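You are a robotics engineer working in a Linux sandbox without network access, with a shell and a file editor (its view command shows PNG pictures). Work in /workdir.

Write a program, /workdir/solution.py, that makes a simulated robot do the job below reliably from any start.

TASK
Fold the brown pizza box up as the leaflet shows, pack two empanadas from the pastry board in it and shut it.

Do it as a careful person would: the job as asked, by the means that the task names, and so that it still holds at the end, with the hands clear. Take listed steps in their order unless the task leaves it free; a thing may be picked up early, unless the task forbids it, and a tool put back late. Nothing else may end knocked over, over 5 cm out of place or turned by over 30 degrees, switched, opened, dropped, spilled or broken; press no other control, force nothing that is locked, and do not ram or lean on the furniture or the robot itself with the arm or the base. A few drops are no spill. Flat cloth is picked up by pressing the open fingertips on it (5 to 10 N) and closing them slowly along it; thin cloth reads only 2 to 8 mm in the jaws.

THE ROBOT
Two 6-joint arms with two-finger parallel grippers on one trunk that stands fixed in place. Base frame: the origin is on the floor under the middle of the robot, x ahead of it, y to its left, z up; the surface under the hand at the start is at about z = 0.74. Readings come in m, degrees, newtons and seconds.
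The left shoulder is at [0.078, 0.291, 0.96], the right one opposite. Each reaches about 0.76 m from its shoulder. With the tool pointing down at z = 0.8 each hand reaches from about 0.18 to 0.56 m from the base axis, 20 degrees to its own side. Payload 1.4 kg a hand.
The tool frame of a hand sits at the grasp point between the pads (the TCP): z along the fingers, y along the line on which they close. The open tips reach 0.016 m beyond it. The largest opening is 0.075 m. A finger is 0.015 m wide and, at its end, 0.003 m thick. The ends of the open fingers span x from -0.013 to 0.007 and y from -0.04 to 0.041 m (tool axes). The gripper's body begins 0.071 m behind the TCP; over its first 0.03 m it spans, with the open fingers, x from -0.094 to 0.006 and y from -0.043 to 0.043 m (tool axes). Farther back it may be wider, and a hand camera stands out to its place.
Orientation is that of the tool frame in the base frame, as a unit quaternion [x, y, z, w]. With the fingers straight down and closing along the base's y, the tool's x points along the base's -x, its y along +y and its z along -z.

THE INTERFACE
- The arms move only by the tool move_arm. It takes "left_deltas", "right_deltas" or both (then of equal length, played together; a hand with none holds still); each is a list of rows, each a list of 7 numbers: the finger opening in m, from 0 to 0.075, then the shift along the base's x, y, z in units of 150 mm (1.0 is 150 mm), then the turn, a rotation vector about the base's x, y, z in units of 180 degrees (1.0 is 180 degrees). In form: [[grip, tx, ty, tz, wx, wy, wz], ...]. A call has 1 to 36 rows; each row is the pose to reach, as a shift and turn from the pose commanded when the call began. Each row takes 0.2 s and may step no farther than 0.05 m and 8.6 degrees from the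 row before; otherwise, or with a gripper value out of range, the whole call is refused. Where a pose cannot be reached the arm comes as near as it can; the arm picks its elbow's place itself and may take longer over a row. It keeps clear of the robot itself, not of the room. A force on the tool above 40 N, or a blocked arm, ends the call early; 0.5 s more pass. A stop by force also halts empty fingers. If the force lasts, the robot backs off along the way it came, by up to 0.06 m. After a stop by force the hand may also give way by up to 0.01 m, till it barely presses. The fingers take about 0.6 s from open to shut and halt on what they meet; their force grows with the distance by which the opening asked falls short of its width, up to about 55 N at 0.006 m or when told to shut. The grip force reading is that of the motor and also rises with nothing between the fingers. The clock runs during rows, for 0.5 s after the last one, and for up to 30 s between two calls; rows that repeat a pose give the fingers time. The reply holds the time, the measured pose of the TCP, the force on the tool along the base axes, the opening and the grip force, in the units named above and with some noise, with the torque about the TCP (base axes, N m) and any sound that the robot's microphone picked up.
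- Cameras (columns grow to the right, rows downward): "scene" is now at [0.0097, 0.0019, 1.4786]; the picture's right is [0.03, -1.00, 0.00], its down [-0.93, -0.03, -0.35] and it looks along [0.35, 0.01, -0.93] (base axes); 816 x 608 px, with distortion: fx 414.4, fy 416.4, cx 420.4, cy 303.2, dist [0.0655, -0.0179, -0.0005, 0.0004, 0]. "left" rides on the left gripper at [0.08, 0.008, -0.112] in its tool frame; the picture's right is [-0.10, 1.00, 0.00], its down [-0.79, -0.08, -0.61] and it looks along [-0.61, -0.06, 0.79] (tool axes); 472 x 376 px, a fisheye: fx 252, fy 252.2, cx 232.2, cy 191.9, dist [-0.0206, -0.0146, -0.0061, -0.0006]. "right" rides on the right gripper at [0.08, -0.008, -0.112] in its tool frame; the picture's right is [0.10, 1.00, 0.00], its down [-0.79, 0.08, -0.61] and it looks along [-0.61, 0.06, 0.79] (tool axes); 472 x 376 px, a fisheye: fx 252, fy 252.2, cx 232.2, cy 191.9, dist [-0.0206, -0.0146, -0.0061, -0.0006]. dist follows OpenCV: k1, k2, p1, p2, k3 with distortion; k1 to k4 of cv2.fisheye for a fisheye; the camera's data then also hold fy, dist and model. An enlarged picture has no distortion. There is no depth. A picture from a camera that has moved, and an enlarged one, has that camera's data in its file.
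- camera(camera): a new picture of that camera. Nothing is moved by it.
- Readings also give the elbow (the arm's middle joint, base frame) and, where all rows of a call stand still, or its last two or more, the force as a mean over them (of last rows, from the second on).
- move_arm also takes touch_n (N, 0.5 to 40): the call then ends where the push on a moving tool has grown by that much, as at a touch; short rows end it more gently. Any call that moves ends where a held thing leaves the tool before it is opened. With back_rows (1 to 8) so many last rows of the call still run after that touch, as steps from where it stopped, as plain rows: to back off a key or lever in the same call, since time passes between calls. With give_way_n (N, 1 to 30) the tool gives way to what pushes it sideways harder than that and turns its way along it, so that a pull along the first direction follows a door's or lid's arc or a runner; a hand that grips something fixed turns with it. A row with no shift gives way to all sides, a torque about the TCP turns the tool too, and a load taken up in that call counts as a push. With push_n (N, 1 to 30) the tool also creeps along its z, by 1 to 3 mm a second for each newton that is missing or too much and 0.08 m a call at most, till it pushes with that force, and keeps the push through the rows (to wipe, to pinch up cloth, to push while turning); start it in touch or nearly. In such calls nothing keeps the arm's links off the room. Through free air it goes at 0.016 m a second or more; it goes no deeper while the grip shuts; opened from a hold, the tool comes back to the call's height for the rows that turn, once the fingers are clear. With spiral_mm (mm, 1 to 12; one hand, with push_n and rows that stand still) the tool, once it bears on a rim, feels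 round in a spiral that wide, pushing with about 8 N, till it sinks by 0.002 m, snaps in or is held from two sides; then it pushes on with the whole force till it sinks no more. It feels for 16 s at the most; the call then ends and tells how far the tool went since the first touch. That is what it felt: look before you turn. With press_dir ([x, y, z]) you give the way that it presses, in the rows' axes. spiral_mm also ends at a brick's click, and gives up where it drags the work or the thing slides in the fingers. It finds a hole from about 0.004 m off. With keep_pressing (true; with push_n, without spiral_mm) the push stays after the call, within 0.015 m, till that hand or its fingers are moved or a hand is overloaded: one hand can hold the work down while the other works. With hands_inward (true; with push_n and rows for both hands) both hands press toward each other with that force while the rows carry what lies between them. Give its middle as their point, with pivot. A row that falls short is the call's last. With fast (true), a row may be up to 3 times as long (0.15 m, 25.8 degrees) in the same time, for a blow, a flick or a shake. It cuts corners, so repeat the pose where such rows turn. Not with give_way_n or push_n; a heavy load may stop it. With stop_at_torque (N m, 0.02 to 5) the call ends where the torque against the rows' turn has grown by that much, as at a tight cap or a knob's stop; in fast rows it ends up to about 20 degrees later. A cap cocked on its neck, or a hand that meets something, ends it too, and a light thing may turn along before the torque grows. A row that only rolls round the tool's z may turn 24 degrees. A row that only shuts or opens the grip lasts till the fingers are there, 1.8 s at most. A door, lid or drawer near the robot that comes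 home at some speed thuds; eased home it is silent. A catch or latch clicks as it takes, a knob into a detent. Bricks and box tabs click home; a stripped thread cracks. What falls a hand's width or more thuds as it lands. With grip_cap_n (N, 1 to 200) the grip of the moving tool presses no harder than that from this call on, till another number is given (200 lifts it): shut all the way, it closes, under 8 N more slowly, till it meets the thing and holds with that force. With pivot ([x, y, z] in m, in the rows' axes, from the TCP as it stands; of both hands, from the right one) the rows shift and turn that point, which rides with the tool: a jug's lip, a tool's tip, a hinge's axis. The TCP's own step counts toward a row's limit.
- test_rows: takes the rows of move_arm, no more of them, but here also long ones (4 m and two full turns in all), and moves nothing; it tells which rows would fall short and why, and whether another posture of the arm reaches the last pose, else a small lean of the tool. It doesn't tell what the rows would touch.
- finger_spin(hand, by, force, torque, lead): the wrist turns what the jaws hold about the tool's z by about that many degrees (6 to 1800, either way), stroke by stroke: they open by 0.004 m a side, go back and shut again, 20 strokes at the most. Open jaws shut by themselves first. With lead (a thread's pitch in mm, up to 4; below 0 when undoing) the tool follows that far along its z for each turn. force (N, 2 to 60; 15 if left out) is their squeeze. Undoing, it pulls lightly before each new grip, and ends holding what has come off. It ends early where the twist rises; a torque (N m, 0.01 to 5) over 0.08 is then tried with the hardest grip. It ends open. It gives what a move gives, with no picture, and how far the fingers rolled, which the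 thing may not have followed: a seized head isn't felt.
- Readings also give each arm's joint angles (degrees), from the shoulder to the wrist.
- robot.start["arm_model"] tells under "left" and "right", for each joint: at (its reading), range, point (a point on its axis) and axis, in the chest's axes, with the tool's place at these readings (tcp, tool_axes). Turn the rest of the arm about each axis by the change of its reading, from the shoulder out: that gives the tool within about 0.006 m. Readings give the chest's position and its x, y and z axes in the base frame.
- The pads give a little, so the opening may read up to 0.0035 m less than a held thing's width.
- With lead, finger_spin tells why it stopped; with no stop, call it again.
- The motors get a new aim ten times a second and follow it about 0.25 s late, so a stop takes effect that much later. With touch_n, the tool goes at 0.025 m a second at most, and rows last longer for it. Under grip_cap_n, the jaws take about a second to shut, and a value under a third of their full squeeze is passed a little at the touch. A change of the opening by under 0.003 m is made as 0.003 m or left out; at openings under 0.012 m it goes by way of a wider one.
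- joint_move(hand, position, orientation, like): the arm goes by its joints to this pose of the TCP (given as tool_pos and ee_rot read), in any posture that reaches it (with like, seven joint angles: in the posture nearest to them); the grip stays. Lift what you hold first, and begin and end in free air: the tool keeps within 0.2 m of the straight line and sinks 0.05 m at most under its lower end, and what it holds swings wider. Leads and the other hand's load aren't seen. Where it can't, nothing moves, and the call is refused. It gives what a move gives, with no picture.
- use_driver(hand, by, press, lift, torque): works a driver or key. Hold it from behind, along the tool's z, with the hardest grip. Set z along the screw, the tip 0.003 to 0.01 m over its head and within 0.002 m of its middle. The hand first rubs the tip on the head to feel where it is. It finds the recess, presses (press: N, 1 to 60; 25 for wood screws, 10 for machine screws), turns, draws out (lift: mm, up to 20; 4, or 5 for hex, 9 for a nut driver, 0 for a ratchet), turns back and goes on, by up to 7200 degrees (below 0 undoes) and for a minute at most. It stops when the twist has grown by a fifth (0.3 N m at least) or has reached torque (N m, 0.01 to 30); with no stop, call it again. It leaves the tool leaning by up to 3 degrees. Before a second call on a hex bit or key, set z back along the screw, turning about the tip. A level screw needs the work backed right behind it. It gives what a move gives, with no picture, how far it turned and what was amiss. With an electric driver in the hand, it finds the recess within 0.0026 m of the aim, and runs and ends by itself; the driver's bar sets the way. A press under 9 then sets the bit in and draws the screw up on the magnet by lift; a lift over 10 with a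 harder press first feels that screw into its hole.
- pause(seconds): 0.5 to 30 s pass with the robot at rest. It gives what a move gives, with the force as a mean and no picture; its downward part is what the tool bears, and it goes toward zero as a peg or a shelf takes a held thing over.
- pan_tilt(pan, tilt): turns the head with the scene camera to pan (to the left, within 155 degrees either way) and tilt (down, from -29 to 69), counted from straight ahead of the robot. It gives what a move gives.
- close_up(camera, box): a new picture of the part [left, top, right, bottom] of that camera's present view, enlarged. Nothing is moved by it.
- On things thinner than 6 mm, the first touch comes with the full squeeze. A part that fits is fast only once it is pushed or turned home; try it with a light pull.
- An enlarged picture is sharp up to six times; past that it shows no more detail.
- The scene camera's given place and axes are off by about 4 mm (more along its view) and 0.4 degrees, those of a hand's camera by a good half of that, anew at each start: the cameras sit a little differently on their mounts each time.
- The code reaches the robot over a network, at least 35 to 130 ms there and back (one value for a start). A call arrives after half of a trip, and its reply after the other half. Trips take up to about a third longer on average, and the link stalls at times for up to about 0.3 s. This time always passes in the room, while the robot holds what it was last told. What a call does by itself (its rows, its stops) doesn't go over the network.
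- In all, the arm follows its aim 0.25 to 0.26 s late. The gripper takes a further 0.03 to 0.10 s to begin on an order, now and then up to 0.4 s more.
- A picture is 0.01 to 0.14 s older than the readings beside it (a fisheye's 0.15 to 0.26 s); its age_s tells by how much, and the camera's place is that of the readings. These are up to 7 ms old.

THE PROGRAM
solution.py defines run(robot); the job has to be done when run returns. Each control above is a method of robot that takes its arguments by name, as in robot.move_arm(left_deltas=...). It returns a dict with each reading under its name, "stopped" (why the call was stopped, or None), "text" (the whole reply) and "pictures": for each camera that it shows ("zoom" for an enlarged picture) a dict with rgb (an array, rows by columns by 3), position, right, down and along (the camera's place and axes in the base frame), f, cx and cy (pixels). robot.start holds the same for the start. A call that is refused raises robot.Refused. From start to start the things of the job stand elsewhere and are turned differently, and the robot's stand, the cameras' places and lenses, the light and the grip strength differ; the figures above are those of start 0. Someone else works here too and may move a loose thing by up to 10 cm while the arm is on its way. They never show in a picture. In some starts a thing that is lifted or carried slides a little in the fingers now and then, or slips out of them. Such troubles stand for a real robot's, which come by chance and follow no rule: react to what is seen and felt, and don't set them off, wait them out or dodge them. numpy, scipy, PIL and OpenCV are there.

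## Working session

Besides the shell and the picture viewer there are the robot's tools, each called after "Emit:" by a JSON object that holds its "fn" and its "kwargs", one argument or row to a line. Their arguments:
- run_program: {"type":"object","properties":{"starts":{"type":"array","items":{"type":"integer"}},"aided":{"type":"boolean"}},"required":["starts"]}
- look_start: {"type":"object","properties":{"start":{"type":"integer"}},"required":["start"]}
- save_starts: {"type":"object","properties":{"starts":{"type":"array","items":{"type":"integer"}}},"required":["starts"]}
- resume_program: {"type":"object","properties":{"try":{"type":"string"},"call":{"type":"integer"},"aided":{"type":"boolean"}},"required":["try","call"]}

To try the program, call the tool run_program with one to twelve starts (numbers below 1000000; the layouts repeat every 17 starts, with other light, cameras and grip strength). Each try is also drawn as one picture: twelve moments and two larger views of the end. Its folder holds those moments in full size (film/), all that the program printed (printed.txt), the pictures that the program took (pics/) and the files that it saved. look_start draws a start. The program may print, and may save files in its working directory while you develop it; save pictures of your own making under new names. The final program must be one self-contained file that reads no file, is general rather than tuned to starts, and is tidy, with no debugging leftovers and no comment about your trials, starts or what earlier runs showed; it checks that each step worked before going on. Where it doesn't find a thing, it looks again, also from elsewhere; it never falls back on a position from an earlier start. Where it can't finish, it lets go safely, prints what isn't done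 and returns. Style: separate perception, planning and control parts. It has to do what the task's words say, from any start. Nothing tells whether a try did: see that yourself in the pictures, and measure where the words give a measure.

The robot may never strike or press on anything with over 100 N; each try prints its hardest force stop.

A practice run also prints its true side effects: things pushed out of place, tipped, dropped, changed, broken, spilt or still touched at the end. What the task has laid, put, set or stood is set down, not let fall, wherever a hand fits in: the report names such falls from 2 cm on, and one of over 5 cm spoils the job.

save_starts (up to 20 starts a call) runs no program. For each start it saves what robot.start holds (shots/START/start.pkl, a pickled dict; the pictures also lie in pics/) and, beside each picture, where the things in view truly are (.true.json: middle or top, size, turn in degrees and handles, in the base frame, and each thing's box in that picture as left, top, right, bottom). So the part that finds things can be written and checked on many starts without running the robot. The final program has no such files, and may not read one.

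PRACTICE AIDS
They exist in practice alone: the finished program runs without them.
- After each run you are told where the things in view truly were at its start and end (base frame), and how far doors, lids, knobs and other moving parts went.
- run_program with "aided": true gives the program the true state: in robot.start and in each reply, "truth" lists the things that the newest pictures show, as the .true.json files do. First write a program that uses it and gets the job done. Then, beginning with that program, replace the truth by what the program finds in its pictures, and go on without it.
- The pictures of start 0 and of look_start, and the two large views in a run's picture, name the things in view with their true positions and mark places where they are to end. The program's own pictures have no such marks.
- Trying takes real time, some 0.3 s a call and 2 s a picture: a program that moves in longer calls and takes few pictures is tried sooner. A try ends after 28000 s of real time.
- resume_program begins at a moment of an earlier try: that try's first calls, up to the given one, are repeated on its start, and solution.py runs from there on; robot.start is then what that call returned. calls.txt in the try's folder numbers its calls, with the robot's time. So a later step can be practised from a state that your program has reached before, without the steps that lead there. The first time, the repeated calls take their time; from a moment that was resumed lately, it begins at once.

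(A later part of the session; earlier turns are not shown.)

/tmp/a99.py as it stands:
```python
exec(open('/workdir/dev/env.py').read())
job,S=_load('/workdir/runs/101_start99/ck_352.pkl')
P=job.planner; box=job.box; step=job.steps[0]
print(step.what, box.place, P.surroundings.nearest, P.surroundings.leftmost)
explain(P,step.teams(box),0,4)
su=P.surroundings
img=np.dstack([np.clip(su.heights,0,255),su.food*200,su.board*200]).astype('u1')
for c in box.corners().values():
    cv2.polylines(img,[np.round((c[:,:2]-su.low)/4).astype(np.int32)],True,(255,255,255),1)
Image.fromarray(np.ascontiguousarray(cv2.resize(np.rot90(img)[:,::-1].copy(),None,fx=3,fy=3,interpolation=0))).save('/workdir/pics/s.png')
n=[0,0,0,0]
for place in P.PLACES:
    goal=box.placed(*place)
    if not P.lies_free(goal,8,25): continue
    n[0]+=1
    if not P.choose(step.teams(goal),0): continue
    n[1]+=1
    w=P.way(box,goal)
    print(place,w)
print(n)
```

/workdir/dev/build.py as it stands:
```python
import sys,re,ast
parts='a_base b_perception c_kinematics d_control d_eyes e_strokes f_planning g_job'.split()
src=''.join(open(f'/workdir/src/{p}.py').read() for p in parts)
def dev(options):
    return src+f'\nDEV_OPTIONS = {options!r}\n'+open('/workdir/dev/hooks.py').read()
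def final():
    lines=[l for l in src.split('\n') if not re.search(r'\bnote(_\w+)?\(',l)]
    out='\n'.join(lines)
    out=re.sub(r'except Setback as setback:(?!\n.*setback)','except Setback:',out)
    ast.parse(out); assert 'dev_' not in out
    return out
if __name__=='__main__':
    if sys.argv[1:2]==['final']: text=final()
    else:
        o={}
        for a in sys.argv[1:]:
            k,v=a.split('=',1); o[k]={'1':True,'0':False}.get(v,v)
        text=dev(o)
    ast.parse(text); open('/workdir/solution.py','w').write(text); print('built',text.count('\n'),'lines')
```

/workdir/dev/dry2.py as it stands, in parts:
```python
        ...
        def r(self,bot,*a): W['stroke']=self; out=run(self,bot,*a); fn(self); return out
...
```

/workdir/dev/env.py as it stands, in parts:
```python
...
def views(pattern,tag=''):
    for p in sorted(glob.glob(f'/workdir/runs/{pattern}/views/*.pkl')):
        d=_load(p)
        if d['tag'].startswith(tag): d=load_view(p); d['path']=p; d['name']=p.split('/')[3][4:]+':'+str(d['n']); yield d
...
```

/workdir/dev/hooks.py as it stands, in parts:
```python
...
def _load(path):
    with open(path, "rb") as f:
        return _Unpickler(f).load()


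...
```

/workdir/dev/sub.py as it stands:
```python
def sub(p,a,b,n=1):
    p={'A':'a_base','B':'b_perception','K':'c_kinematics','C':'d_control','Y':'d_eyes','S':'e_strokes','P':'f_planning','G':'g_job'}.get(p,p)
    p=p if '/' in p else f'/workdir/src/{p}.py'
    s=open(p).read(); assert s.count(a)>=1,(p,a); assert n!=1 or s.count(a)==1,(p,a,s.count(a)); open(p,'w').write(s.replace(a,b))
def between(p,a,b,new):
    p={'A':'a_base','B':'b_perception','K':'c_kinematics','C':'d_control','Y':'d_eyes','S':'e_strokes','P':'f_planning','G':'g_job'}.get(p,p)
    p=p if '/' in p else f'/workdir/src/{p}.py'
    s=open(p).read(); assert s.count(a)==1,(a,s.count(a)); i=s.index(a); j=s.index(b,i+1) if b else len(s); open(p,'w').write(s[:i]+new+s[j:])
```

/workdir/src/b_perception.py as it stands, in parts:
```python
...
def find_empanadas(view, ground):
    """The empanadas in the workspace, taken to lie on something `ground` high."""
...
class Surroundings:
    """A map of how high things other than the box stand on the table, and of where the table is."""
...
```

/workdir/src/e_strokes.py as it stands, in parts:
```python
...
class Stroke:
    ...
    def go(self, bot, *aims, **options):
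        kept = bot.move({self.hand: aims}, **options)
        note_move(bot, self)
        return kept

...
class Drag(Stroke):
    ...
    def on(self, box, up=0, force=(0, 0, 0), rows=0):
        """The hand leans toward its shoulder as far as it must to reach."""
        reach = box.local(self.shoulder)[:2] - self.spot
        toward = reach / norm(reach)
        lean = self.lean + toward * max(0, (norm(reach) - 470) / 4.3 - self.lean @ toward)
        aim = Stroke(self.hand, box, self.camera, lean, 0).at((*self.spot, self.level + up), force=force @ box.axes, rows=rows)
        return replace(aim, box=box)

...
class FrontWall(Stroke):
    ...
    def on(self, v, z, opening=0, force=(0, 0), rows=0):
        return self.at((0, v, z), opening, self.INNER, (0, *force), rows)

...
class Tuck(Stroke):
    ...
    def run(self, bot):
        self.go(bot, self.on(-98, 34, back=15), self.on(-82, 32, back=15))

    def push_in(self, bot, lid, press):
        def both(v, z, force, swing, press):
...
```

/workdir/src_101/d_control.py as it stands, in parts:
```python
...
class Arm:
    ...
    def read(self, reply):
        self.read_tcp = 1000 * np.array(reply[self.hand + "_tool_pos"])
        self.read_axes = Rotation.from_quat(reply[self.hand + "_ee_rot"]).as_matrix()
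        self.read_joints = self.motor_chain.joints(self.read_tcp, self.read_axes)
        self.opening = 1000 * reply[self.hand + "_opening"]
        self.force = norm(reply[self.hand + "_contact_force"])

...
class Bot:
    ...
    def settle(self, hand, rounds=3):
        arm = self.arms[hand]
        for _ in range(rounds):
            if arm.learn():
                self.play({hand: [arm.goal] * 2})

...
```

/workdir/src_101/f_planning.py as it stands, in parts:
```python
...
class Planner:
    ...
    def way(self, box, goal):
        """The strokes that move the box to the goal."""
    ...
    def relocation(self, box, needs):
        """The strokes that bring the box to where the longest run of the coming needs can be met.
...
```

Emit:
{"fn": "resume_program", "kwargs": {
  "try": "101_start86",
  "call": 795,
  "aided": true
}}

```text
start 86: the program ran to its end; ended at 1136 s after 131 calls; force stops 0; side effects: none; picture: runs/102_start86/film.png
truly, at the start (base frame, m): brown pizza box middle [0.357, 0.154, 0.741], turned 29.0 degrees; empanada middle [0.447, -0.182, 0.769], turned 130.0 degrees; brown pizza box inside top [0.356, 0.156, 0.743], turned 29.0 degrees; empanada middle [0.511, -0.114, 0.769], turned 142.0 degrees; new sieve middle [0.41, -0.46, 0.786], turned -90.0 degrees; ring nut middle [0.31, -0.49, 0.75], turned 180.0 degrees; brown pizza box left side middle [0.267, 0.104, 0.741], turned to 0.0 degrees (shut 90.0, open 0.0); brown pizza box left back ear middle [0.22, 0.19, 0.741], turned to 0.0 degrees (shut 90.0, open 0.0); brown pizza box back wall middle [0.309, 0.24, 0.741], turned to -0.0 degrees (shut 90.0, open 0.0); brown pizza box front wall middle [0.404, 0.068, 0.741], turned to -0.0 degrees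 (shut 90.0, open 0.0); brown pizza box left front ear middle [0.315, 0.017, 0.741], turned to -0.0 degrees (shut 90.0, open 0.0); brown pizza box wall top middle [0.416, 0.046, 0.741], turned to -0.0 degrees (shut 90.0, open 0.0); brown pizza box right side middle [0.447, 0.204, 0.741], turned to 0.0 degrees (shut 90.0, open 0.0); brown pizza box inner wall middle [0.428, 0.025, 0.741], turned to 0.0 degrees (shut 90.0, open 0.0); brown pizza box right back ear middle [0.4, 0.289, 0.741], turned to 0.0 degrees (shut 90.0, open 0.0); brown pizza box lid middle [0.264, 0.322, 0.741], turned to -0.0 degrees (shut 90.0, open 0.0)
truly, at the end (base frame, m): brown pizza box middle [0.405, 0.104, 0.741], turned 1.0 degrees; empanada middle [0.435, 0.105, 0.758], turned -92.0 degrees; brown pizza box inside top [0.405, 0.105, 0.743], turned 1.0 degrees; empanada middle [0.369, 0.11, 0.758], turned -90.0 degrees; ring nut middle [0.31, -0.49, 0.75], turned 180.0 degrees; new sieve middle [0.41, -0.46, 0.786], turned -90.0 degrees; rusty sieve middle [0.52, -0.38, 0.786], turned -90.0 degrees; brown pizza box left back ear middle [0.346, 0.176, 0.763], turned to 89.3 degrees (shut 90.0, open 0.0); brown pizza box back wall middle [0.403, 0.181, 0.763], turned to 87.3 degrees (shut 90.0, open 0.0); brown pizza box right back ear middle [0.461, 0.178, 0.763], turned to 89.3 degrees (shut 90.0, open 0.0); brown pizza box left lid wing middle [0.327, 0.107, 0.765], turned to 89.9 degrees (shut 90.0, open 0.0); brown pizza box left side middle [0.323, 0.102, 0.763], turned to 89.6 degrees (shut 90.0, open 0.0); brown pizza box lid middle [0.404, 0.111, 0.781], turned to 95.3 degrees (shut 90.0, open 0.0); pastry board middle [0.479, -0.148, 0.747], turned 137.0 degrees
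truly, parts that move: brown pizza box left side turns from 90 (shut) to 0 (open) degrees: 0 at the start, 0 to 159.3 on the way, 89.6 at the end; brown pizza box left back ear turns from 90 (shut) to 0 (open) degrees: 0 at the start, -71.6 to 171.6 on the way, 89.3 at the end; brown pizza box back wall turns from 90 (shut) to 0 (open) degrees: -0 at the start, -0.3 to 90.6 on the way, 87.3 at the end; brown pizza box front wall turns from 90 (shut) to 0 (open) degrees: -0 at the start, -0.2 to 91 on the way, 89.4 at the end; brown pizza box left front ear turns from 90 (shut) to 0 (open) degrees: -0 at the start, -71.6 to 166.1 on the way, 89.5 at the end; brown pizza box wall top turns from 90 (shut) to 0 (open) degrees: -0 at the start, -0 to 97.4 on the way, 83 at the end; brown pizza box right side turns from 90 (shut) to 0 (open) degrees: 0 at the start, 0 to 154.4 on the way, 89.6 at the end; brown pizza box inner wall turns from 90 (shut) to 0 (open) degrees: 0 at the start, 0 to 109.1 on the way, 96 at the end
```

```bash
cd /workdir; for f in runs/{091,096,097,098,101,102}_*/log.txt; do n=$(grep -n "Tuck r tip.*goal \[ *0 -110  *75\]" $f | head -1 | cut -d: -f1); [ -z "$n" ] && continue; echo "$(basename $(dirname $f)) $(sed -n "$((n-2))p" $f | sed 's/.*Tuck r tip//; s/o0.*|/|/' | tr -s ' ') >> $(sed -n "${n}p" $f | sed 's/.*Tuck r tip//; s/goal.*|/|/' | tr -s ' ')"; done
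```

```text
096_start64  [ 8.8 -43.8 69.3] goal [ 0 -62 57] F [0 4 0] R3 |389,83,-6 >>  [ -0.3 -104.9 79.1] |389,83,-6
096_start66  [ 7.9 -43.9 79.5] goal [ 0 -62 61] F [0 4 0] R3 |377,112,-12 >>  [ 0.9 -105.7 79.8] |377,112,-12
096_start67  [ 0.5 -55.3 58.4] goal [ 0 -62 52] F [0 3 0] R4 |391,84,3 >>  [ 0.1 -104.9 79. ] |391,84,3
096_start68  [ 4.9 -50.7 61.3] goal [ 0 -62 55] F [0 3 0] R4 |390,96,3 >>  [ -0.8 -104.4 79.2] |390,96,3
098_start70  [ 7.9 -27.6 100.5] goal [ 0 -62 78] F [0 7 0] R3 |400,86,-8 >>  [ -3. -106.4 73.6] |400,86,-8
098_start72  [ 2.9 -51.8 65.4] goal [ 0 -62 53] F [0 3 0] R3 |395,91,1 >>  [ 1.7 -105.2 81.5] |395,91,1
098_start73  [ 7.7 -46.5 55.5] goal [ 0 -62 53] F [0 4 0] R8 |433,89,-13 >>  [ -2. -106.8 76.1] |433,89,-13
098_start74  [ 6.6 -48.4 71.1] goal [ 0 -62 56] F [0 3 0] R3 |439,94,-7 >>  [ 0.3 -107. 74.4] |439,94,-7
098_start76  [ 3.9 -55. 64.5] goal [ 0 -62 56] F [0 3 0] R3 |445,84,-9 >>  [ -0.6 -106.7 77.7] |445,84,-9
098_start78  [ 4.4 -51.6 66.3] goal [ 0 -62 57] F [0 3 0] R3 |386,87,-9 >>  [ -3.4 -108.3 75.4] |386,87,-9
098_start79  [ 6.4 -46.3 75.3] goal [ 0 -62 64] F [0 4 0] R4 |450,58,-4 >>  [ -0.3 -104.8 79.7] |450,58,-4
098_start80  [ -2.7 -70.2 46. ] goal [ 0 -62 74] F [0 7 0] R14 |393,144,-6 tilt1.0 >>  [ -0.3 -105.6 76.8] |393,145,-6
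098_start82  [ 6.6 -48.9 71.7] goal [ 0 -62 57] F [0 3 0] R2 |442,71,-8 >>  [ -3.8 -106.3 77. ] |442,71,-8
098_start84  [ 10.7 -33.3 93.4] goal [ 0 -62 70] F [0 6 0] R3 |382,86,-9 >>  [ 2. -102.6 76.6] |382,86,-9
098_start85  [ 3.1 -50.7 59.8] goal [ 0 -62 53] F [0 3 0] R7 |379,68,0 >>  [ -0.3 -105.3 79.5] |379,68,0
101_start100  [ 7.7 -50.4 68.8] goal [ 0 -62 56] F [0 3 0] R2 |408,96,-12 >>  [ 3.1 -106.6 78.7] |408,96,-12
101_start102  [ 9.4 -53. 63.4] goal [ 0 -62 52] F [0 3 0] R3 |380,77,-7 >>  [ 4.1 -106.7 81.1] |380,77,-7
101_start88  [ -1.6 -62.3 53.4] goal [ 0 -62 54] F [0 3 0] R5 |410,72,-1 >>  [ -0.8 -105.1 80.5] |410,72,-1
101_start89  [ -3.6 -74. 45.2] goal [ 0 -62 75] F [0 7 0] R9 |378,80,-9 >>  [ -1.8 -99. 63. ] |374,51,-8 tilt8.0
101_start90  [ 4.5 -53.2 60.7] goal [ 0 -62 54] F [0 3 0] R3 |450,79,-9 >>  [ -0.9 -105.7 77.5] |450,79,-9
101_start92  [ 10.7 -34.8 88.5] goal [ 0 -62 68] F [0 6 0] R3 |378,100,-14 >>  [ -2.8 -105.1 77.5] |378,100,-14
101_start94  [ 7. -42.2 72.2] goal [ 0 -62 57] F [0 3 0] R4 |355,64,-27 >>  [ -0.9 -107.6 77.2] |355,64,-27
101_start95  [ 8.3 -44.6 68. ] goal [ 0 -62 54] F [0 3 0] R3 |377,82,-12 >>  [ -4.2 -108.4 77.8] |377,82,-12
101_start97  [ 3.6 -50.4 66.1] goal [ 0 -62 52] F [0 3 0] R3 |401,85,3 >>  [ 1.8 -104.2 82.5] |401,85,3
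101_start98  [ 2.1 -55.5 62. ] goal [ 0 -62 56] F [0 3 0] R4 |401,79,-10 >>  [ 0.1 -106.4 75.2] |401,79,-10
102_start86  [ -1.2 -44.8 61.5] goal [ 0 -61 55] F [0 3 0] R10 |405,104,1 >>  [ -3.1 -107.4 74.4] |405,104,1
```

```bash
cd /workdir; grep -n "STEP shut" runs/101_start89/log.txt | cut -c1-200; sed -n '421,439p' runs/101_start89/log.txt | cut -c1-200; python3 /tmp/a99.py 2>&1 | tail -1; python3 dev/build.py truth=0
```

```text
423:1000 1302s STEP shut the lid box [386.6  94.4  -9.6] BW=30 FBE=88 FFE=88 FS=90 FW=94 FL=46 W=90 IW=85 NBE=88 NFE=88 NS=90 NW=90 WT=86 TRUE BW=34 FBE=88 FFE=90 FS=89 FW=91 FL=34 W=89 IW=96 NBE=90 N
999 1302s LOOK [386.6  94.4  -9.6]  err[ 6.6  7.4 -1.6]
1000 1302s empanadas [(([414.8,  89.9]), (743.0), 262), (([353.9, 105.2]), (743.0), 266)] TRUE [(([410.,  84., 758.]), 82), (([348.,  98., 758.]), 84)]
1000 1302s STEP shut the lid box [386.6  94.4  -9.6] BW=30 FBE=88 FFE=88 FS=90 FW=94 FL=46 W=90 IW=85 NBE=88 NFE=88 NS=90 NW=90 WT=86 TRUE BW=34 FBE=88 FFE=90 FS=89 FW=91 FL=34 W=89 IW=96 NBE=90 NFE=9
1000 1302s strokes (LidPush(left, 180, [ 0. 32.]), Tuck(right, 180, [  0. -15.]))
1003 1307s GLANCE RIGHT [387.2  94.7  -8.9]  err[ 7.2  7.7 -0.9]
1005 1309s    Tuck r tip [ -5.3 -87.8  30.9] goal [  0 -82  32] F [0 0 0] R6 o0  |380,87,-8
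1008 1312s GLANCE LEFT [380.2  80.3  -9. ]  err[ 0.2 -6.7 -1. ]
1010 1313s    LidPush l tip [ -1.3 245.8  70.3] goal [  0 247  71] F [0 0 0] R6 o0  |380,87,-8
1012 1319s    LidPush l tip [ -0.6   4.9 134.4] goal [  0   4 136] F [ 0 -1 -1] R4 o0 BW=91 FL=38 L=40 |378,80,-9
1014 1321s    LidPush l tip [ -0.5 -21.5 104. ] goal [  0 -23 106] F [ 0 -1 -1] R3 o0 L=60 |378,80,-9
1016 1324s    LidPush l tip [ 0.8 26.  72.4] goal [ 0 27 70] F [ 0  0 -2] R5 o0 FBE=90 L=63 |378,80,-9
1018 1325s    LidPush l tip [ 1.  26.3 71.4] goal [ 0 27 70] F [ 0  0 -2] R5 o0 L=64 |378,80,-9
1020 1326s    LidPush l tip [ 1.  26.4 69.1] goal [ 0 27 70] F [ 0  0 -3] R5 o0 L=66 |378,80,-9
1022 1328s    Tuck r tip [ -0.3 -97.7  70.4] goal [  0 -97  70] F [0 0 0] R8 o0 FL=34 |378,80,-9
1025 1330s    Tuck r tip [ -2.1 -93.9  62. ] goal [  0 -79  68] F [0 1 0] R12 o0 BW=88 FL=49 L=68 |378,80,-9
1025 1330s    LidPush l tip [ 0.2 27.4 68.8] goal [ 0 27 70] F [ 0 -1 -3] R6 o0  |378,80,-9
1027 1331s    Tuck r tip [ -2.1 -85.7  51.9] goal [  0 -67  60] F [0 2 0] R13 o0 BW=86 FBE=89 FL=69 L=71 |378,80,-9
1027 1331s    LidPush l tip [ 0.5 29.1 68.9] goal [ 0 27 70] F [ 0 -2 -4] R7 o0  |378,80,-9
1029 1333s    Tuck r tip [ -2.3 -77.6  46.2] goal [  0 -55  54] F [0 3 0] R17 o0 FL=86 W=91 |378,80,-9
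[145, 0, 0, 0]
built 2999 lines
```

```bash
cd /workdir; for f in runs/{096,098,101,102}_*/log.txt; do a=$(grep "Tuck r tip.*goal \[ *0 -82  *32\]" $f | head -1| sed 's/.*Tuck r tip//; s/goal.*|/|/' | tr -s ' '); [ -z "$a" ] && continue; b=$(grep "Tuck r tip.*goal \[ *0 -97 " $f | head -1| sed 's/.*|/|/');  c=$(grep "Tuck r tip.*goal \[ *0 -5[45]  *54" $f | head -3| sed 's/.*Tuck r tip//; s/goal.*F \[0//; s/ 0\] R.*o0//; s/|.*//; s/[A-EG-Z][A-Z]*=[-0-9]* //g; s/F[A-KM-Z][A-Z]*=[-0-9]* //g' | tr -s ' ' | tr '\n' ' '); echo "$(basename $(dirname $f)) $a $b $c"; done
```

```text
096_start62  [ 2.2 -82. 34.2] |391,84,1  
096_start64  [ -2.4 -85. 31.6] |390,89,-6 |389,83,-6 
096_start66  [ -2.9 -88.9 30.5] |379,122,-12 |377,112,-13 
096_start67  [ 1.4 -81.8 33.6] |390,85,3 |391,83,3 
096_start68  [ 5. -79.8 36.8] |390,96,3 |390,95,3 
098_start70  [ -2.3 -85.6 30.7] |400,93,-7 |400,85,-8  [ 0. -74.9 45.3] 3 F  [ -0.1 -74. 45.2] 4 F  [ -0. -70.8 44.7] 5 F 
098_start72  [ 0.6 -82.2 33.4] |395,92,2 |395,89,1 
098_start73  [ 1.4 -82.7 34.2] |434,91,-14 |433,88,-13  [ -1.2 -68.8 43.9] 4 F  [ -0.9 -63.4 43.2] 5 F 
098_start74  [ -1.8 -83.3 33.8] |441,99,-8 |439,93,-7 
098_start76  [ -2.6 -84.7 33. ] |445,87,-9 |445,84,-9  [ -0.6 -66.3 45.6] 3 F  [ -0.4 -64.7 44.9] 4 F  [ -0.3 -59.7 44.5] 5 F 
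098_start78  [ -3.1 -85.4 31.9] |387,92,-8 |386,86,-9 
098_start79  [ 0.7 -81.3 32.4] |450,64,-4 |450,58,-4 
098_start80  [ -2.5 -84.2 33.4] |394,147,-6 |393,143,-6 
098_start82  [ -0.4 -82.6 37.5] |444,74,-9 |443,70,-8 
098_start84  [ -2.2 -86.7 31.7] |383,91,-9 |382,86,-9 
098_start85  [ -3.6 -83.2 29.7] |379,69,0 |379,67,0 
101_start100  [ -4.5 -86.4 32.3] |409,102,-12 |408,96,-12 
101_start102  [ -2. -84.7 31.1] |380,82,-7 |379,77,-8 
101_start88  [ -2.1 -82.7 31.8] |410,72,-1 |410,72,-1  [ -1.1 -77.7 43.4] 3 F  [ -1.3 -73.3 43.9] 4 F  [ -1.2 -72. 43.9] 5 F 
101_start89  [ -5.3 -87.8 30.9] |380,87,-8 |378,80,-9  [ -2.3 -77.6 46.2] 3 F  [ -2.2 -76. 46.4] 4 F  [ -2. -67.4 44. ] 5 F 
101_start90  [ -1.7 -82.8 33.4] |451,82,-8 |451,79,-9 
101_start92  [ -2.2 -84.7 31.9] |379,105,-14 |378,99,-14 
101_start94  [ -3.8 -88.8 31.1] |359,71,-27 |355,64,-27 
101_start95  [ -3.2 -86.3 32.4] |378,85,-11 |377,81,-11 
101_start97  [ -1.2 -83.9 30.4] |401,84,3 |401,85,3 
101_start98  [ -6.7 -85.8 31.7] |402,85,-9 |401,78,-10  [ -0.9 -66.1 43.5] 5  
102_start86  [ 3.4 -82.9 36.2] |405,100,1 |405,101,1 
```

```bash
cd /workdir; cat > /tmp/e1.py <<'EOF'
exec(open('/workdir/dev/sub.py').read())
sub('S','''        self.go(bot, self.on(-98, 34, back=15), self.on(-82, 32, back=15))
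''','''        self.go(bot, self.on(-98, 34, back=15), self.on(-82, 32, back=15))
        bot.settle(self.hand, 1)
''')
EOF
python3 /tmp/e1.py
cat > /tmp/a99.py <<'EOF'
exec(open('/workdir/dev/env.py').read())
job,S=_load('/workdir/runs/101_start99/ck_352.pkl')
P=job.planner; box=job.box
d=[d for d in views('101_start99','whole') if d['n']==352][0]
P.surroundings=Surroundings(d['view'],box,find_empanadas(d['view'],754),*job.eyes.table_edges)
needs, angles = [], {}
for step in job.steps:
    needs += [(step.teams, {**angles, **stage}) for stage in (step.stages if needs else ({}, *step.stages[1:]))]
    angles = {**angles, **step.result}
t=time.time(); r=P.relocation(box,needs); print(r, r and r[0].way[-1].place, time.time()-t)
EOF
python3 /tmp/a99.py; timeout 500 python3 dev/dry2.py 14:1 1:1 2>&1 | tail; python3 dev/build.py truth=0
```

```text
(Tow(left, 90, [-10.   0.]),) [400. 210.  -5.] 22.817829370498657
start 14 1 moves 4 startpic calls 685 pics 107 robot 914s cpu 94s
start 1 1 moves 2 whole calls 663 pics 98 robot 865s cpu 32s
built 3000 lines
```

Emit:
{"fn": "run_program", "kwargs": {
  "starts": [103,104,105,106,107,108,109,110,112,114,116,118],
  "aided": true
}}

```text
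start 103: the program ran to its end; ended at 1233 s after 967 calls; force stops 0; side effects: none; picture: runs/103_start103/film.png
truly, at the start (base frame, m): brown pizza box middle [0.357, 0.154, 0.741], turned 29.0 degrees; empanada middle [0.447, -0.182, 0.769], turned 130.0 degrees; brown pizza box inside top [0.356, 0.156, 0.743], turned 29.0 degrees; empanada middle [0.511, -0.114, 0.769], turned 142.0 degrees; new sieve middle [0.41, -0.46, 0.786], turned -90.0 degrees; ring nut middle [0.31, -0.49, 0.75], turned 180.0 degrees; brown pizza box back wall middle [0.309, 0.24, 0.741], turned to -0.0 degrees (shut 90.0, open 0.0); brown pizza box right back ear middle [0.4, 0.289, 0.741], turned to 0.0 degrees (shut 90.0, open 0.0); brown pizza box right side middle [0.447, 0.204, 0.741], turned to 0.0 degrees (shut 90.0, open 0.0); brown pizza box left back ear middle [0.22, 0.19, 0.741], turned to 0.0 degrees (shut 90.0, open 0.0); brown pizza box left side middle [0.267, 0.104, 0.741], turned to 0.0 degrees (shut 90.0, open 0.0); brown pizza box lid middle [0.264, 0.322, 0.741], turned to -0.0 degrees (shut 90.0, open 0.0); brown pizza box front wall middle [0.404, 0.068, 0.741], turned to -0.0 degrees (shut 90.0, open 0.0); brown pizza box right lid wing middle [0.345, 0.369, 0.741], turned to 0.0 degrees (shut 90.0, open 0.0); rusty sieve middle [0.52, -0.38, 0.786], turned -90.0 degrees; brown pizza box left lid wing middle [0.181, 0.279, 0.741], turned to 0.0 degrees (shut 90.0, open 0.0)
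truly, at the end (base frame, m): brown pizza box middle [0.385, 0.097, 0.741], turned 4.0 degrees; empanada middle [0.413, 0.099, 0.758], turned -83.0 degrees; brown pizza box inside top [0.385, 0.099, 0.743], turned 4.0 degrees; empanada middle [0.349, 0.098, 0.758], turned -87.0 degrees; ring nut middle [0.31, -0.49, 0.75], turned 180.0 degrees; new sieve middle [0.41, -0.46, 0.786], turned -90.0 degrees; rusty sieve middle [0.52, -0.38, 0.786], turned -90.0 degrees; brown pizza box left back ear middle [0.324, 0.167, 0.763], turned to 89.3 degrees (shut 90.0, open 0.0); brown pizza box back wall middle [0.38, 0.175, 0.763], turned to 87.2 degrees (shut 90.0, open 0.0); brown pizza box right back ear middle [0.437, 0.174, 0.763], turned to 89.4 degrees (shut 90.0, open 0.0); brown pizza box left lid wing middle [0.308, 0.098, 0.765], turned to 90.1 degrees (shut 90.0, open 0.0); brown pizza box lid middle [0.385, 0.104, 0.781], turned to 95.4 degrees (shut 90.0, open 0.0); brown pizza box left side middle [0.304, 0.092, 0.763], turned to 89.6 degrees (shut 90.0, open 0.0); pastry board middle [0.479, -0.148, 0.747], turned 137.0 degrees; scrap tray middle [0.41, -0.8, 0.755], turned -90.0 degrees
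truly, parts that move: brown pizza box back wall turns from 90 (shut) to 0 (open) degrees: -0 at the start, -0.1 to 90.6 on the way, 87.2 at the end; brown pizza box right back ear turns from 90 (shut) to 0 (open) degrees: 0 at the start, -73.2 to 172 on the way, 89.4 at the end; brown pizza box right side turns from 90 (shut) to 0 (open) degrees: 0 at the start, 0 to 159.4 on the way, 90.4 at the end; brown pizza box left back ear turns from 90 (shut) to 0 (open) degrees: 0 at the start, -74.4 to 164.8 on the way, 89.3 at the end; brown pizza box left side turns from 90 (shut) to 0 (open) degrees: 0 at the start, 0 to 160 on the way, 89.6 at the end; brown pizza box lid turns from 90 (shut) to 0 (open) degrees: -0 at the start, -3.8 to 95.4 on the way, 95.4 at the end; brown pizza box front wall turns from 90 (shut) to 0 (open) degrees: -0 at the start, -0.1 to 90.8 on the way, 89.3 at the end; brown pizza box right lid wing turns from 90 (shut) to 0 (open) degrees: 0 at the start, 0 to 172 on the way, 90.3 at the end

start 104: the program ran to its end; ended at 1196 s after 946 calls; force stops 0; side effects: none; picture: runs/103_start104/film.png
truly, at the start (base frame, m): brown pizza box middle [0.512, -0.047, 0.741], turned 29.0 degrees; empanada middle [0.444, -0.356, 0.769], turned -159.0 degrees; brown pizza box inside top [0.511, -0.045, 0.743], turned 29.0 degrees; empanada middle [0.401, -0.274, 0.769], turned -147.0 degrees; ring nut middle [0.36, -0.54, 0.75], turned 180.0 degrees; new sieve middle [0.46, -0.51, 0.786], turned -90.0 degrees; brown pizza box lid flap middle [0.375, 0.197, 0.741], turned to 0.0 degrees (shut 90.0, open 0.0); brown pizza box lid middle [0.418, 0.12, 0.741], turned to 0.0 degrees (shut 90.0, open 0.0); brown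 pizza box right lid wing middle [0.498, 0.168, 0.741], turned to 0.0 degrees (shut 90.0, open 0.0); brown pizza box left lid wing middle [0.336, 0.077, 0.741], turned to 0.0 degrees (shut 90.0, open 0.0); pastry board middle [0.423, -0.315, 0.747], turned -152.0 degrees; scrap tray middle [0.46, -0.85, 0.755], turned -90.0 degrees; rusty sieve middle [0.57, -0.43, 0.786], turned -90.0 degrees; brown pizza box back wall middle [0.464, 0.039, 0.741], turned to -0.0 degrees (shut 90.0, open 0.0); brown pizza box right back ear middle [0.554, 0.089, 0.741], turned to 0.0 degrees (shut 90.0, open 0.0)
truly, at the end (base frame, m): brown pizza box middle [0.403, 0.053, 0.741], turned -8.0 degrees; empanada middle [0.431, 0.052, 0.758], turned -99.0 degrees; brown pizza box inside top [0.403, 0.055, 0.743], turned -8.0 degrees; empanada middle [0.366, 0.061, 0.758], turned -100.0 degrees; ring nut middle [0.36, -0.54, 0.75], turned 180.0 degrees; new sieve middle [0.46, -0.51, 0.786], turned -90.0 degrees; pastry board middle [0.423, -0.315, 0.747], turned -152.0 degrees; rusty sieve middle [0.57, -0.43, 0.786], turned -90.0 degrees; brown pizza box left back ear middle [0.356, 0.133, 0.763], turned to 89.3 degrees (shut 90.0, open 0.0); brown pizza box back wall middle [0.413, 0.13, 0.763], turned to 87.2 degrees (shut 90.0, open 0.0); brown pizza box left lid wing middle [0.328, 0.068, 0.765], turned to 91.1 degrees (shut 90.0, open 0.0); brown pizza box left side middle [0.322, 0.064, 0.763], turned to 89.7 degrees (shut 90.0, open 0.0)
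truly, parts that move: brown pizza box lid flap turns from 90 (shut) to 0 (open) degrees: 0 at the start, 0 to 108 on the way, 84.2 at the end; brown pizza box lid turns from 90 (shut) to 0 (open) degrees: 0 at the start, -2.2 to 95.4 on the way, 95.4 at the end; brown pizza box right lid wing turns from 90 (shut) to 0 (open) degrees: 0 at the start, 0 to 172 on the way, 92.1 at the end; brown pizza box left lid wing turns from 90 (shut) to 0 (open) degrees: 0 at the start, 0 to 172 on the way, 91.1 at the end; brown pizza box back wall turns from 90 (shut) to 0 (open) degrees: -0 at the start, -0.1 to 90.6 on the way, 87.2 at the end; brown pizza box right back ear turns from 90 (shut) to 0 (open) degrees: 0 at the start, -59.7 to 166.7 on the way, 89.4 at the end; brown pizza box left front ear turns from 90 (shut) to 0 (open) degrees: -0 at the start, -72.2 to 168.1 on the way, 89.6 at the end; brown pizza box left back ear turns from 90 (shut) to 0 (open) degrees: 0 at the start, -72.1 to 170.6 on the way, 89.3 at the end

start 105: the program ran to its end; ended at 1282 s after 1029 calls; force stops 0; side effects: none; picture: runs/103_start105/film.png
truly, at the start (base frame, m): brown pizza box middle [0.393, 0.173, 0.741], turned -12.0 degrees; empanada middle [0.413, -0.222, 0.769], turned -37.0 degrees; brown pizza box inside top [0.393, 0.175, 0.743], turned -12.0 degrees; empanada middle [0.475, -0.153, 0.769], turned -49.0 degrees; brown pizza box left front ear middle [0.272, 0.096, 0.741], turned to -0.0 degrees (shut 90.0, open 0.0); brown pizza box front wall middle [0.373, 0.077, 0.741], turned to -0.0 degrees (shut 90.0, open 0.0); brown pizza box wall top middle [0.368, 0.053, 0.741], turned to -0.0 degrees (shut 90.0, open 0.0); brown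 pizza box left side middle [0.292, 0.195, 0.741], turned to 0.0 degrees (shut 90.0, open 0.0); brown pizza box inner wall middle [0.363, 0.029, 0.741], turned to 0.0 degrees (shut 90.0, open 0.0); pastry board middle [0.444, -0.187, 0.747], turned -42.0 degrees; brown pizza box right front ear middle [0.473, 0.054, 0.741], turned to -0.0 degrees (shut 90.0, open 0.0); brown pizza box left back ear middle [0.313, 0.29, 0.741], turned to 0.0 degrees (shut 90.0, open 0.0); brown pizza box right side middle [0.494, 0.152, 0.741], turned to 0.0 degrees (shut 90.0, open 0.0); brown pizza box back wall middle [0.413, 0.27, 0.741], turned to -0.0 degrees (shut 90.0, open 0.0); brown pizza box right back ear middle [0.514, 0.248, 0.741], turned to 0.0 degrees (shut 90.0, open 0.0); brown pizza box left lid wing middle [0.342, 0.383, 0.741], turned to 0.0 degrees (shut 90.0, open 0.0)
truly, at the end (base frame, m): brown pizza box middle [0.404, 0.086, 0.741], turned 2.0 degrees; empanada middle [0.439, 0.085, 0.758], turned 90.0 degrees; brown pizza box inside top [0.404, 0.087, 0.743], turned 2.0 degrees; empanada middle [0.37, 0.087, 0.758], turned 93.0 degrees; ring nut middle [0.31, -0.49, 0.75], turned 180.0 degrees; new sieve middle [0.41, -0.46, 0.786], turned -90.0 degrees; rusty sieve middle [0.52, -0.38, 0.786], turned -90.0 degrees; brown pizza box left back ear middle [0.344, 0.157, 0.763], turned to 89.3 degrees (shut 90.0, open 0.0); brown pizza box back wall middle [0.401, 0.163, 0.763], turned to 87.0 degrees (shut 90.0, open 0.0); pastry board middle [0.444, -0.187, 0.747], turned -42.0 degrees; brown pizza box right back ear middle [0.459, 0.161, 0.763], turned to 89.3 degrees (shut 90.0, open 0.0); brown pizza box left lid wing middle [0.327, 0.087, 0.769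], turned to 91.1 degrees (shut 90.0, open 0.0); brown pizza box lid middle [0.404, 0.093, 0.785], turned to 92.4 degrees (shut 90.0, open 0.0); brown pizza box left side middle [0.323, 0.083, 0.763], turned to 90.1 degrees (shut 90.0, open 0.0); scrap tray middle [0.41, -0.8, 0.755], turned -90.0 degrees
truly, parts that move: brown pizza box left front ear turns from 90 (shut) to 0 (open) degrees: -0 at the start, -68.9 to 166.3 on the way, 89.5 at the end; brown pizza box front wall turns from 90 (shut) to 0 (open) degrees: -0 at the start, -0.2 to 90.6 on the way, 89.3 at the end; brown pizza box wall top turns from 90 (shut) to 0 (open) degrees: -0 at the start, -0.1 to 97.9 on the way, 86 at the end; brown pizza box left side turns from 90 (shut) to 0 (open) degrees: 0 at the start, 0 to 158.3 on the way, 90.1 at the end; brown pizza box inner wall turns from 90 (shut) to 0 (open) degrees: 0 at the start, -0.6 to 108.6 on the way, 93 at the end; brown pizza box right front ear turns from 90 (shut) to 0 (open) degrees: -0 at the start, -29.6 to 170.6 on the way, 89.5 at the end; brown pizza box left back ear turns from 90 (shut) to 0 (open) degrees: 0 at the start, -68.8 to 172 on the way, 89.3 at the end; brown pizza box right side turns from 90 (shut) to 0 (open) degrees: 0 at the start, 0 to 147.3 on the way, 89.6 at the end

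start 106: the program ran to its end; ended at 1113 s after 924 calls; force stops 2, the hardest at 40 N; side effects: none; picture: runs/103_start106/film.png
truly, at the start (base frame, m): brown pizza box middle [0.274, 0.017, 0.741], turned -13.0 degrees; empanada middle [0.252, -0.275, 0.769], turned -106.0 degrees; brown pizza box inside top [0.274, 0.019, 0.743], turned -13.0 degrees; empanada middle [0.339, -0.309, 0.769], turned -118.0 degrees; pastry board middle [0.295, -0.292, 0.747], turned -111.0 degrees; brown pizza box lid flap middle [0.336, 0.29, 0.741], turned to 0.0 degrees (shut 90.0, open 0.0); rusty sieve middle [0.42, -0.48, 0.786], turned -90.0 degrees; brown pizza box left lid wing middle [0.226, 0.227, 0.741], turned to 0.0 degrees (shut 90.0, open 0.0); brown pizza box lid middle [0.316, 0.204, 0.741], turned to 0.0 degrees (shut 90.0, open 0.0); new sieve middle [0.31, -0.56, 0.786], turned -90.0 degrees; brown pizza box inner wall middle [0.241, -0.127, 0.741], turned to 0.0 degrees (shut 90.0, open 0.0); brown pizza box right lid wing middle [0.408, 0.186, 0.741], turned to 0.0 degrees (shut 90.0, open 0.0); brown pizza box right front ear middle [0.352, -0.104, 0.741], turned to -0.0 degrees (shut 90.0, open 0.0); brown pizza box wall top middle [0.247, -0.103, 0.741], turned to -0.0 degrees (shut 90.0, open 0.0); brown pizza box front wall middle [0.252, -0.079, 0.741], turned to -0.0 degrees (shut 90.0, open 0.0); brown pizza box back wall middle [0.296, 0.113, 0.741], turned to -0.0 degrees (shut 90.0, open 0.0)
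truly, at the end (base frame, m): brown pizza box middle [0.401, 0.088, 0.741], turned 0.0 degrees; empanada middle [0.434, 0.087, 0.758], turned -92.0 degrees; brown pizza box inside top [0.401, 0.089, 0.743], turned 0.0 degrees; empanada middle [0.37, 0.092, 0.758], turned -87.0 degrees; new sieve middle [0.31, -0.56, 0.786], turned -90.0 degrees; rusty sieve middle [0.42, -0.48, 0.786], turned -90.0 degrees; ring nut middle [0.21, -0.59, 0.75], turned 180.0 degrees; pastry board middle [0.295, -0.292, 0.747], turned -111.0 degrees; brown pizza box left back ear middle [0.343, 0.161, 0.763], turned to 89.4 degrees (shut 90.0, open 0.0); brown pizza box back wall middle [0.4, 0.165, 0.763], turned to 87.2 degrees (shut 90.0, open 0.0); brown pizza box right back ear middle [0.457, 0.162, 0.763], turned to 89.4 degrees (shut 90.0, open 0.0); brown pizza box left lid wing middle [0.323, 0.092, 0.765], turned to 89.8 degrees (shut 90.0, open 0.0); brown pizza box left side middle [0.319, 0.087, 0.763], turned to 90.4 degrees (shut 90.0, open 0.0); leaflet middle [0.658, -0.548, 0.873], turned -84.0 degrees; brown pizza box lid middle [0.4, 0.095, 0.781], turned to 95.4 degrees (shut 90.0, open 0.0)
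truly, parts that move: brown pizza box lid flap turns from 90 (shut) to 0 (open) degrees: 0 at the start, 0 to 107.7 on the way, 83.9 at the end; brown pizza box left lid wing turns from 90 (shut) to 0 (open) degrees: 0 at the start, 0 to 172 on the way, 89.8 at the end; brown pizza box lid turns from 90 (shut) to 0 (open) degrees: 0 at the start, -1.8 to 95.4 on the way, 95.4 at the end; brown pizza box inner wall turns from 90 (shut) to 0 (open) degrees: 0 at the start, 0 to 109.7 on the way, 93.5 at the end; brown pizza box right lid wing turns from 90 (shut) to 0 (open) degrees: 0 at the start, 0 to 171.8 on the way, 88.1 at the end; brown pizza box right front ear turns from 90 (shut) to 0 (open) degrees: -0 at the start, -68.7 to 170.3 on the way, 89.5 at the end; brown pizza box wall top turns from 90 (shut) to 0 (open) degrees: -0 at the start, -0.1 to 97.9 on the way, 85.7 at the end; brown pizza box front wall turns from 90 (shut) to 0 (open) degrees: -0 at the start, -0.1 to 91.8 on the way, 89.3 at the end

start 107: the program ran to its end; ended at 1339 s after 1049 calls; force stops 0; side effects: none; picture: runs/103_start107/film.png
truly, at the start (base frame, m): brown pizza box middle [0.465, 0.065, 0.741], turned -13.0 degrees; empanada middle [0.547, -0.222, 0.769], turned -75.0 degrees; brown pizza box inside top [0.466, 0.067, 0.743], turned -13.0 degrees; empanada middle [0.639, -0.206, 0.769], turned -87.0 degrees; ring nut middle [0.41, -0.49, 0.75], turned 180.0 degrees; new sieve middle [0.51, -0.46, 0.786], turned -90.0 degrees; brown pizza box left lid wing middle [0.418, 0.275, 0.741], turned to 0.0 degrees (shut 90.0, open 0.0); brown pizza box lid flap middle [0.529, 0.338, 0.741], turned to 0.0 degrees (shut 90.0, open 0.0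); brown pizza box left back ear middle [0.387, 0.184, 0.741], turned to 0.0 degrees (shut 90.0, open 0.0); brown pizza box lid middle [0.509, 0.252, 0.741], turned to 0.0 degrees (shut 90.0, open 0.0); scrap tray middle [0.51, -0.8, 0.755], turned -90.0 degrees; brown pizza box back wall middle [0.488, 0.161, 0.741], turned to -0.0 degrees (shut 90.0, open 0.0); rusty sieve middle [0.62, -0.38, 0.786], turned -90.0 degrees; brown pizza box left side middle [0.365, 0.089, 0.741], turned to 0.0 degrees (shut 90.0, open 0.0); brown pizza box right lid wing middle [0.6, 0.233, 0.741], turned to 0.0 degrees (shut 90.0, open 0.0)
truly, at the end (base frame, m): brown pizza box middle [0.427, 0.09, 0.741], turned -12.0 degrees; empanada middle [0.457, 0.087, 0.758], turned 78.0 degrees; brown pizza box inside top [0.427, 0.092, 0.743], turned -12.0 degrees; empanada middle [0.395, 0.1, 0.758], turned -99.0 degrees; ring nut middle [0.41, -0.49, 0.75], turned 180.0 degrees; new sieve middle [0.51, -0.46, 0.786], turned -90.0 degrees; brown pizza box left back ear middle [0.386, 0.173, 0.763], turned to 89.3 degrees (shut 90.0, open 0.0); brown pizza box back wall middle [0.443, 0.166, 0.763], turned to 87.3 degrees (shut 90.0, open 0.0); brown pizza box left lid wing middle [0.353, 0.11, 0.765], turned to 90.6 degrees (shut 90.0, open 0.0); brown pizza box left side middle [0.347, 0.106, 0.763], turned to 89.7 degrees (shut 90.0, open 0.0); rusty sieve middle [0.62, -0.38, 0.786], turned -90.0 degrees; brown pizza box lid middle [0.429, 0.097, 0.781], turned to 95.3 degrees (shut 90.0, open 0.0); brown pizza box right back ear middle [0.498, 0.15, 0.763], turned to 89.7 degrees (shut 90.0, open 0.0)
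truly, parts that move: brown pizza box left lid wing turns from 90 (shut) to 0 (open) degrees: 0 at the start, 0 to 172 on the way, 90.6 at the end; brown pizza box lid flap turns from 90 (shut) to 0 (open) degrees: 0 at the start, 0 to 106.5 on the way, 84.2 at the end; brown pizza box left back ear turns from 90 (shut) to 0 (open) degrees: 0 at the start, -74.5 to 172 on the way, 89.3 at the end; brown pizza box lid turns from 90 (shut) to 0 (open) degrees: 0 at the start, -1 to 95.3 on the way, 95.3 at the end; brown pizza box back wall turns from 90 (shut) to 0 (open) degrees: -0 at the start, -0.3 to 90.6 on the way, 87.3 at the end; brown pizza box left side turns from 90 (shut) to 0 (open) degrees: 0 at the start, 0 to 160 on the way, 89.7 at the end; brown pizza box right lid wing turns from 90 (shut) to 0 (open) degrees: 0 at the start, 0 to 172 on the way, 92 at the end; brown pizza box right back ear turns from 90 (shut) to 0 (open) degrees: 0 at the start, -42.6 to 172 on the way, 89.7 at the end

start 108: the program ran to its end; ended at 1275 s after 1037 calls; force stops 1, the hardest at 40 N; side effects: none; picture: runs/103_start108/film.png
truly, at the start (base frame, m): brown pizza box middle [0.473, 0.114, 0.741], turned -34.0 degrees; empanada middle [0.475, -0.25, 0.769], turned 164.0 degrees; brown pizza box inside top [0.474, 0.116, 0.743], turned -34.0 degrees; empanada middle [0.49, -0.158, 0.769], turned 176.0 degrees; ring nut middle [0.41, -0.49, 0.75], turned 180.0 degrees; new sieve middle [0.51, -0.46, 0.786], turned -90.0 degrees; brown pizza box left back ear middle [0.442, 0.253, 0.741], turned to 0.0 degrees (shut 90.0, open 0.0); brown pizza box left lid wing middle [0.504, 0.327, 0.741], turned to 0.0 degrees (shut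 90.0, open 0.0); brown pizza box left side middle [0.387, 0.172, 0.741], turned to 0.0 degrees (shut 90.0, open 0.0); rusty sieve middle [0.62, -0.38, 0.786], turned -90.0 degrees; pastry board middle [0.483, -0.204, 0.747], turned 171.0 degrees; brown pizza box lid middle [0.579, 0.273, 0.741], turned to 0.0 degrees (shut 90.0, open 0.0)
truly, at the end (base frame, m): brown pizza box middle [0.448, 0.098, 0.741], turned -8.0 degrees; empanada middle [0.475, 0.093, 0.758], turned -98.0 degrees; brown pizza box inside top [0.449, 0.1, 0.743], turned -8.0 degrees; empanada middle [0.415, 0.096, 0.758], turned -97.0 degrees; ring nut middle [0.41, -0.49, 0.75], turned 180.0 degrees; new sieve middle [0.51, -0.46, 0.786], turned -90.0 degrees; brown pizza box left back ear middle [0.402, 0.178, 0.763], turned to 89.4 degrees (shut 90.0, open 0.0); pastry board middle [0.483, -0.204, 0.747], turned 171.0 degrees; brown pizza box back wall middle [0.459, 0.175, 0.763], turned to 87.2 degrees (shut 90.0, open 0.0); rusty sieve middle [0.62, -0.38, 0.786], turned -90.0 degrees; brown pizza box left lid wing middle [0.373, 0.113, 0.765], turned to 90.6 degrees (shut 90.0, open 0.0); brown pizza box left side middle [0.368, 0.109, 0.763], turned to 90.0 degrees (shut 90.0, open 0.0); brown pizza box right back ear middle [0.515, 0.163, 0.763], turned to 89.3 degrees (shut 90.0, open 0.0); brown pizza box lid middle [0.449, 0.105, 0.781], turned to 95.4 degrees (shut 90.0, open 0.0)
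truly, parts that move: brown pizza box left back ear turns from 90 (shut) to 0 (open) degrees: 0 at the start, -73.9 to 172 on the way, 89.4 at the end; brown pizza box left lid wing turns from 90 (shut) to 0 (open) degrees: 0 at the start, 0 to 172 on the way, 90.6 at the end; brown pizza box left side turns from 90 (shut) to 0 (open) degrees: 0 at the start, 0 to 159.9 on the way, 90 at the end; brown pizza box lid turns from 90 (shut) to 0 (open) degrees: 0 at the start, -1.8 to 95.4 on the way, 95.4 at the end; brown pizza box back wall turns from 90 (shut) to 0 (open) degrees: -0 at the start, -0.5 to 90.6 on the way, 87.2 at the end; brown pizza box right lid wing turns from 90 (shut) to 0 (open) degrees: 0 at the start, 0 to 172 on the way, 89.1 at the end; brown pizza box lid flap turns from 90 (shut) to 0 (open) degrees: 0 at the start, 0 to 107.5 on the way, 83.9 at the end; brown pizza box right back ear turns from 90 (shut) to 0 (open) degrees: 0 at the start, -34 to 168.7 on the way, 89.3 at the end

start 109: the program ran to its end; ended at 1274 s after 1011 calls; force stops 0; side effects: none; picture: runs/103_start109/film.png
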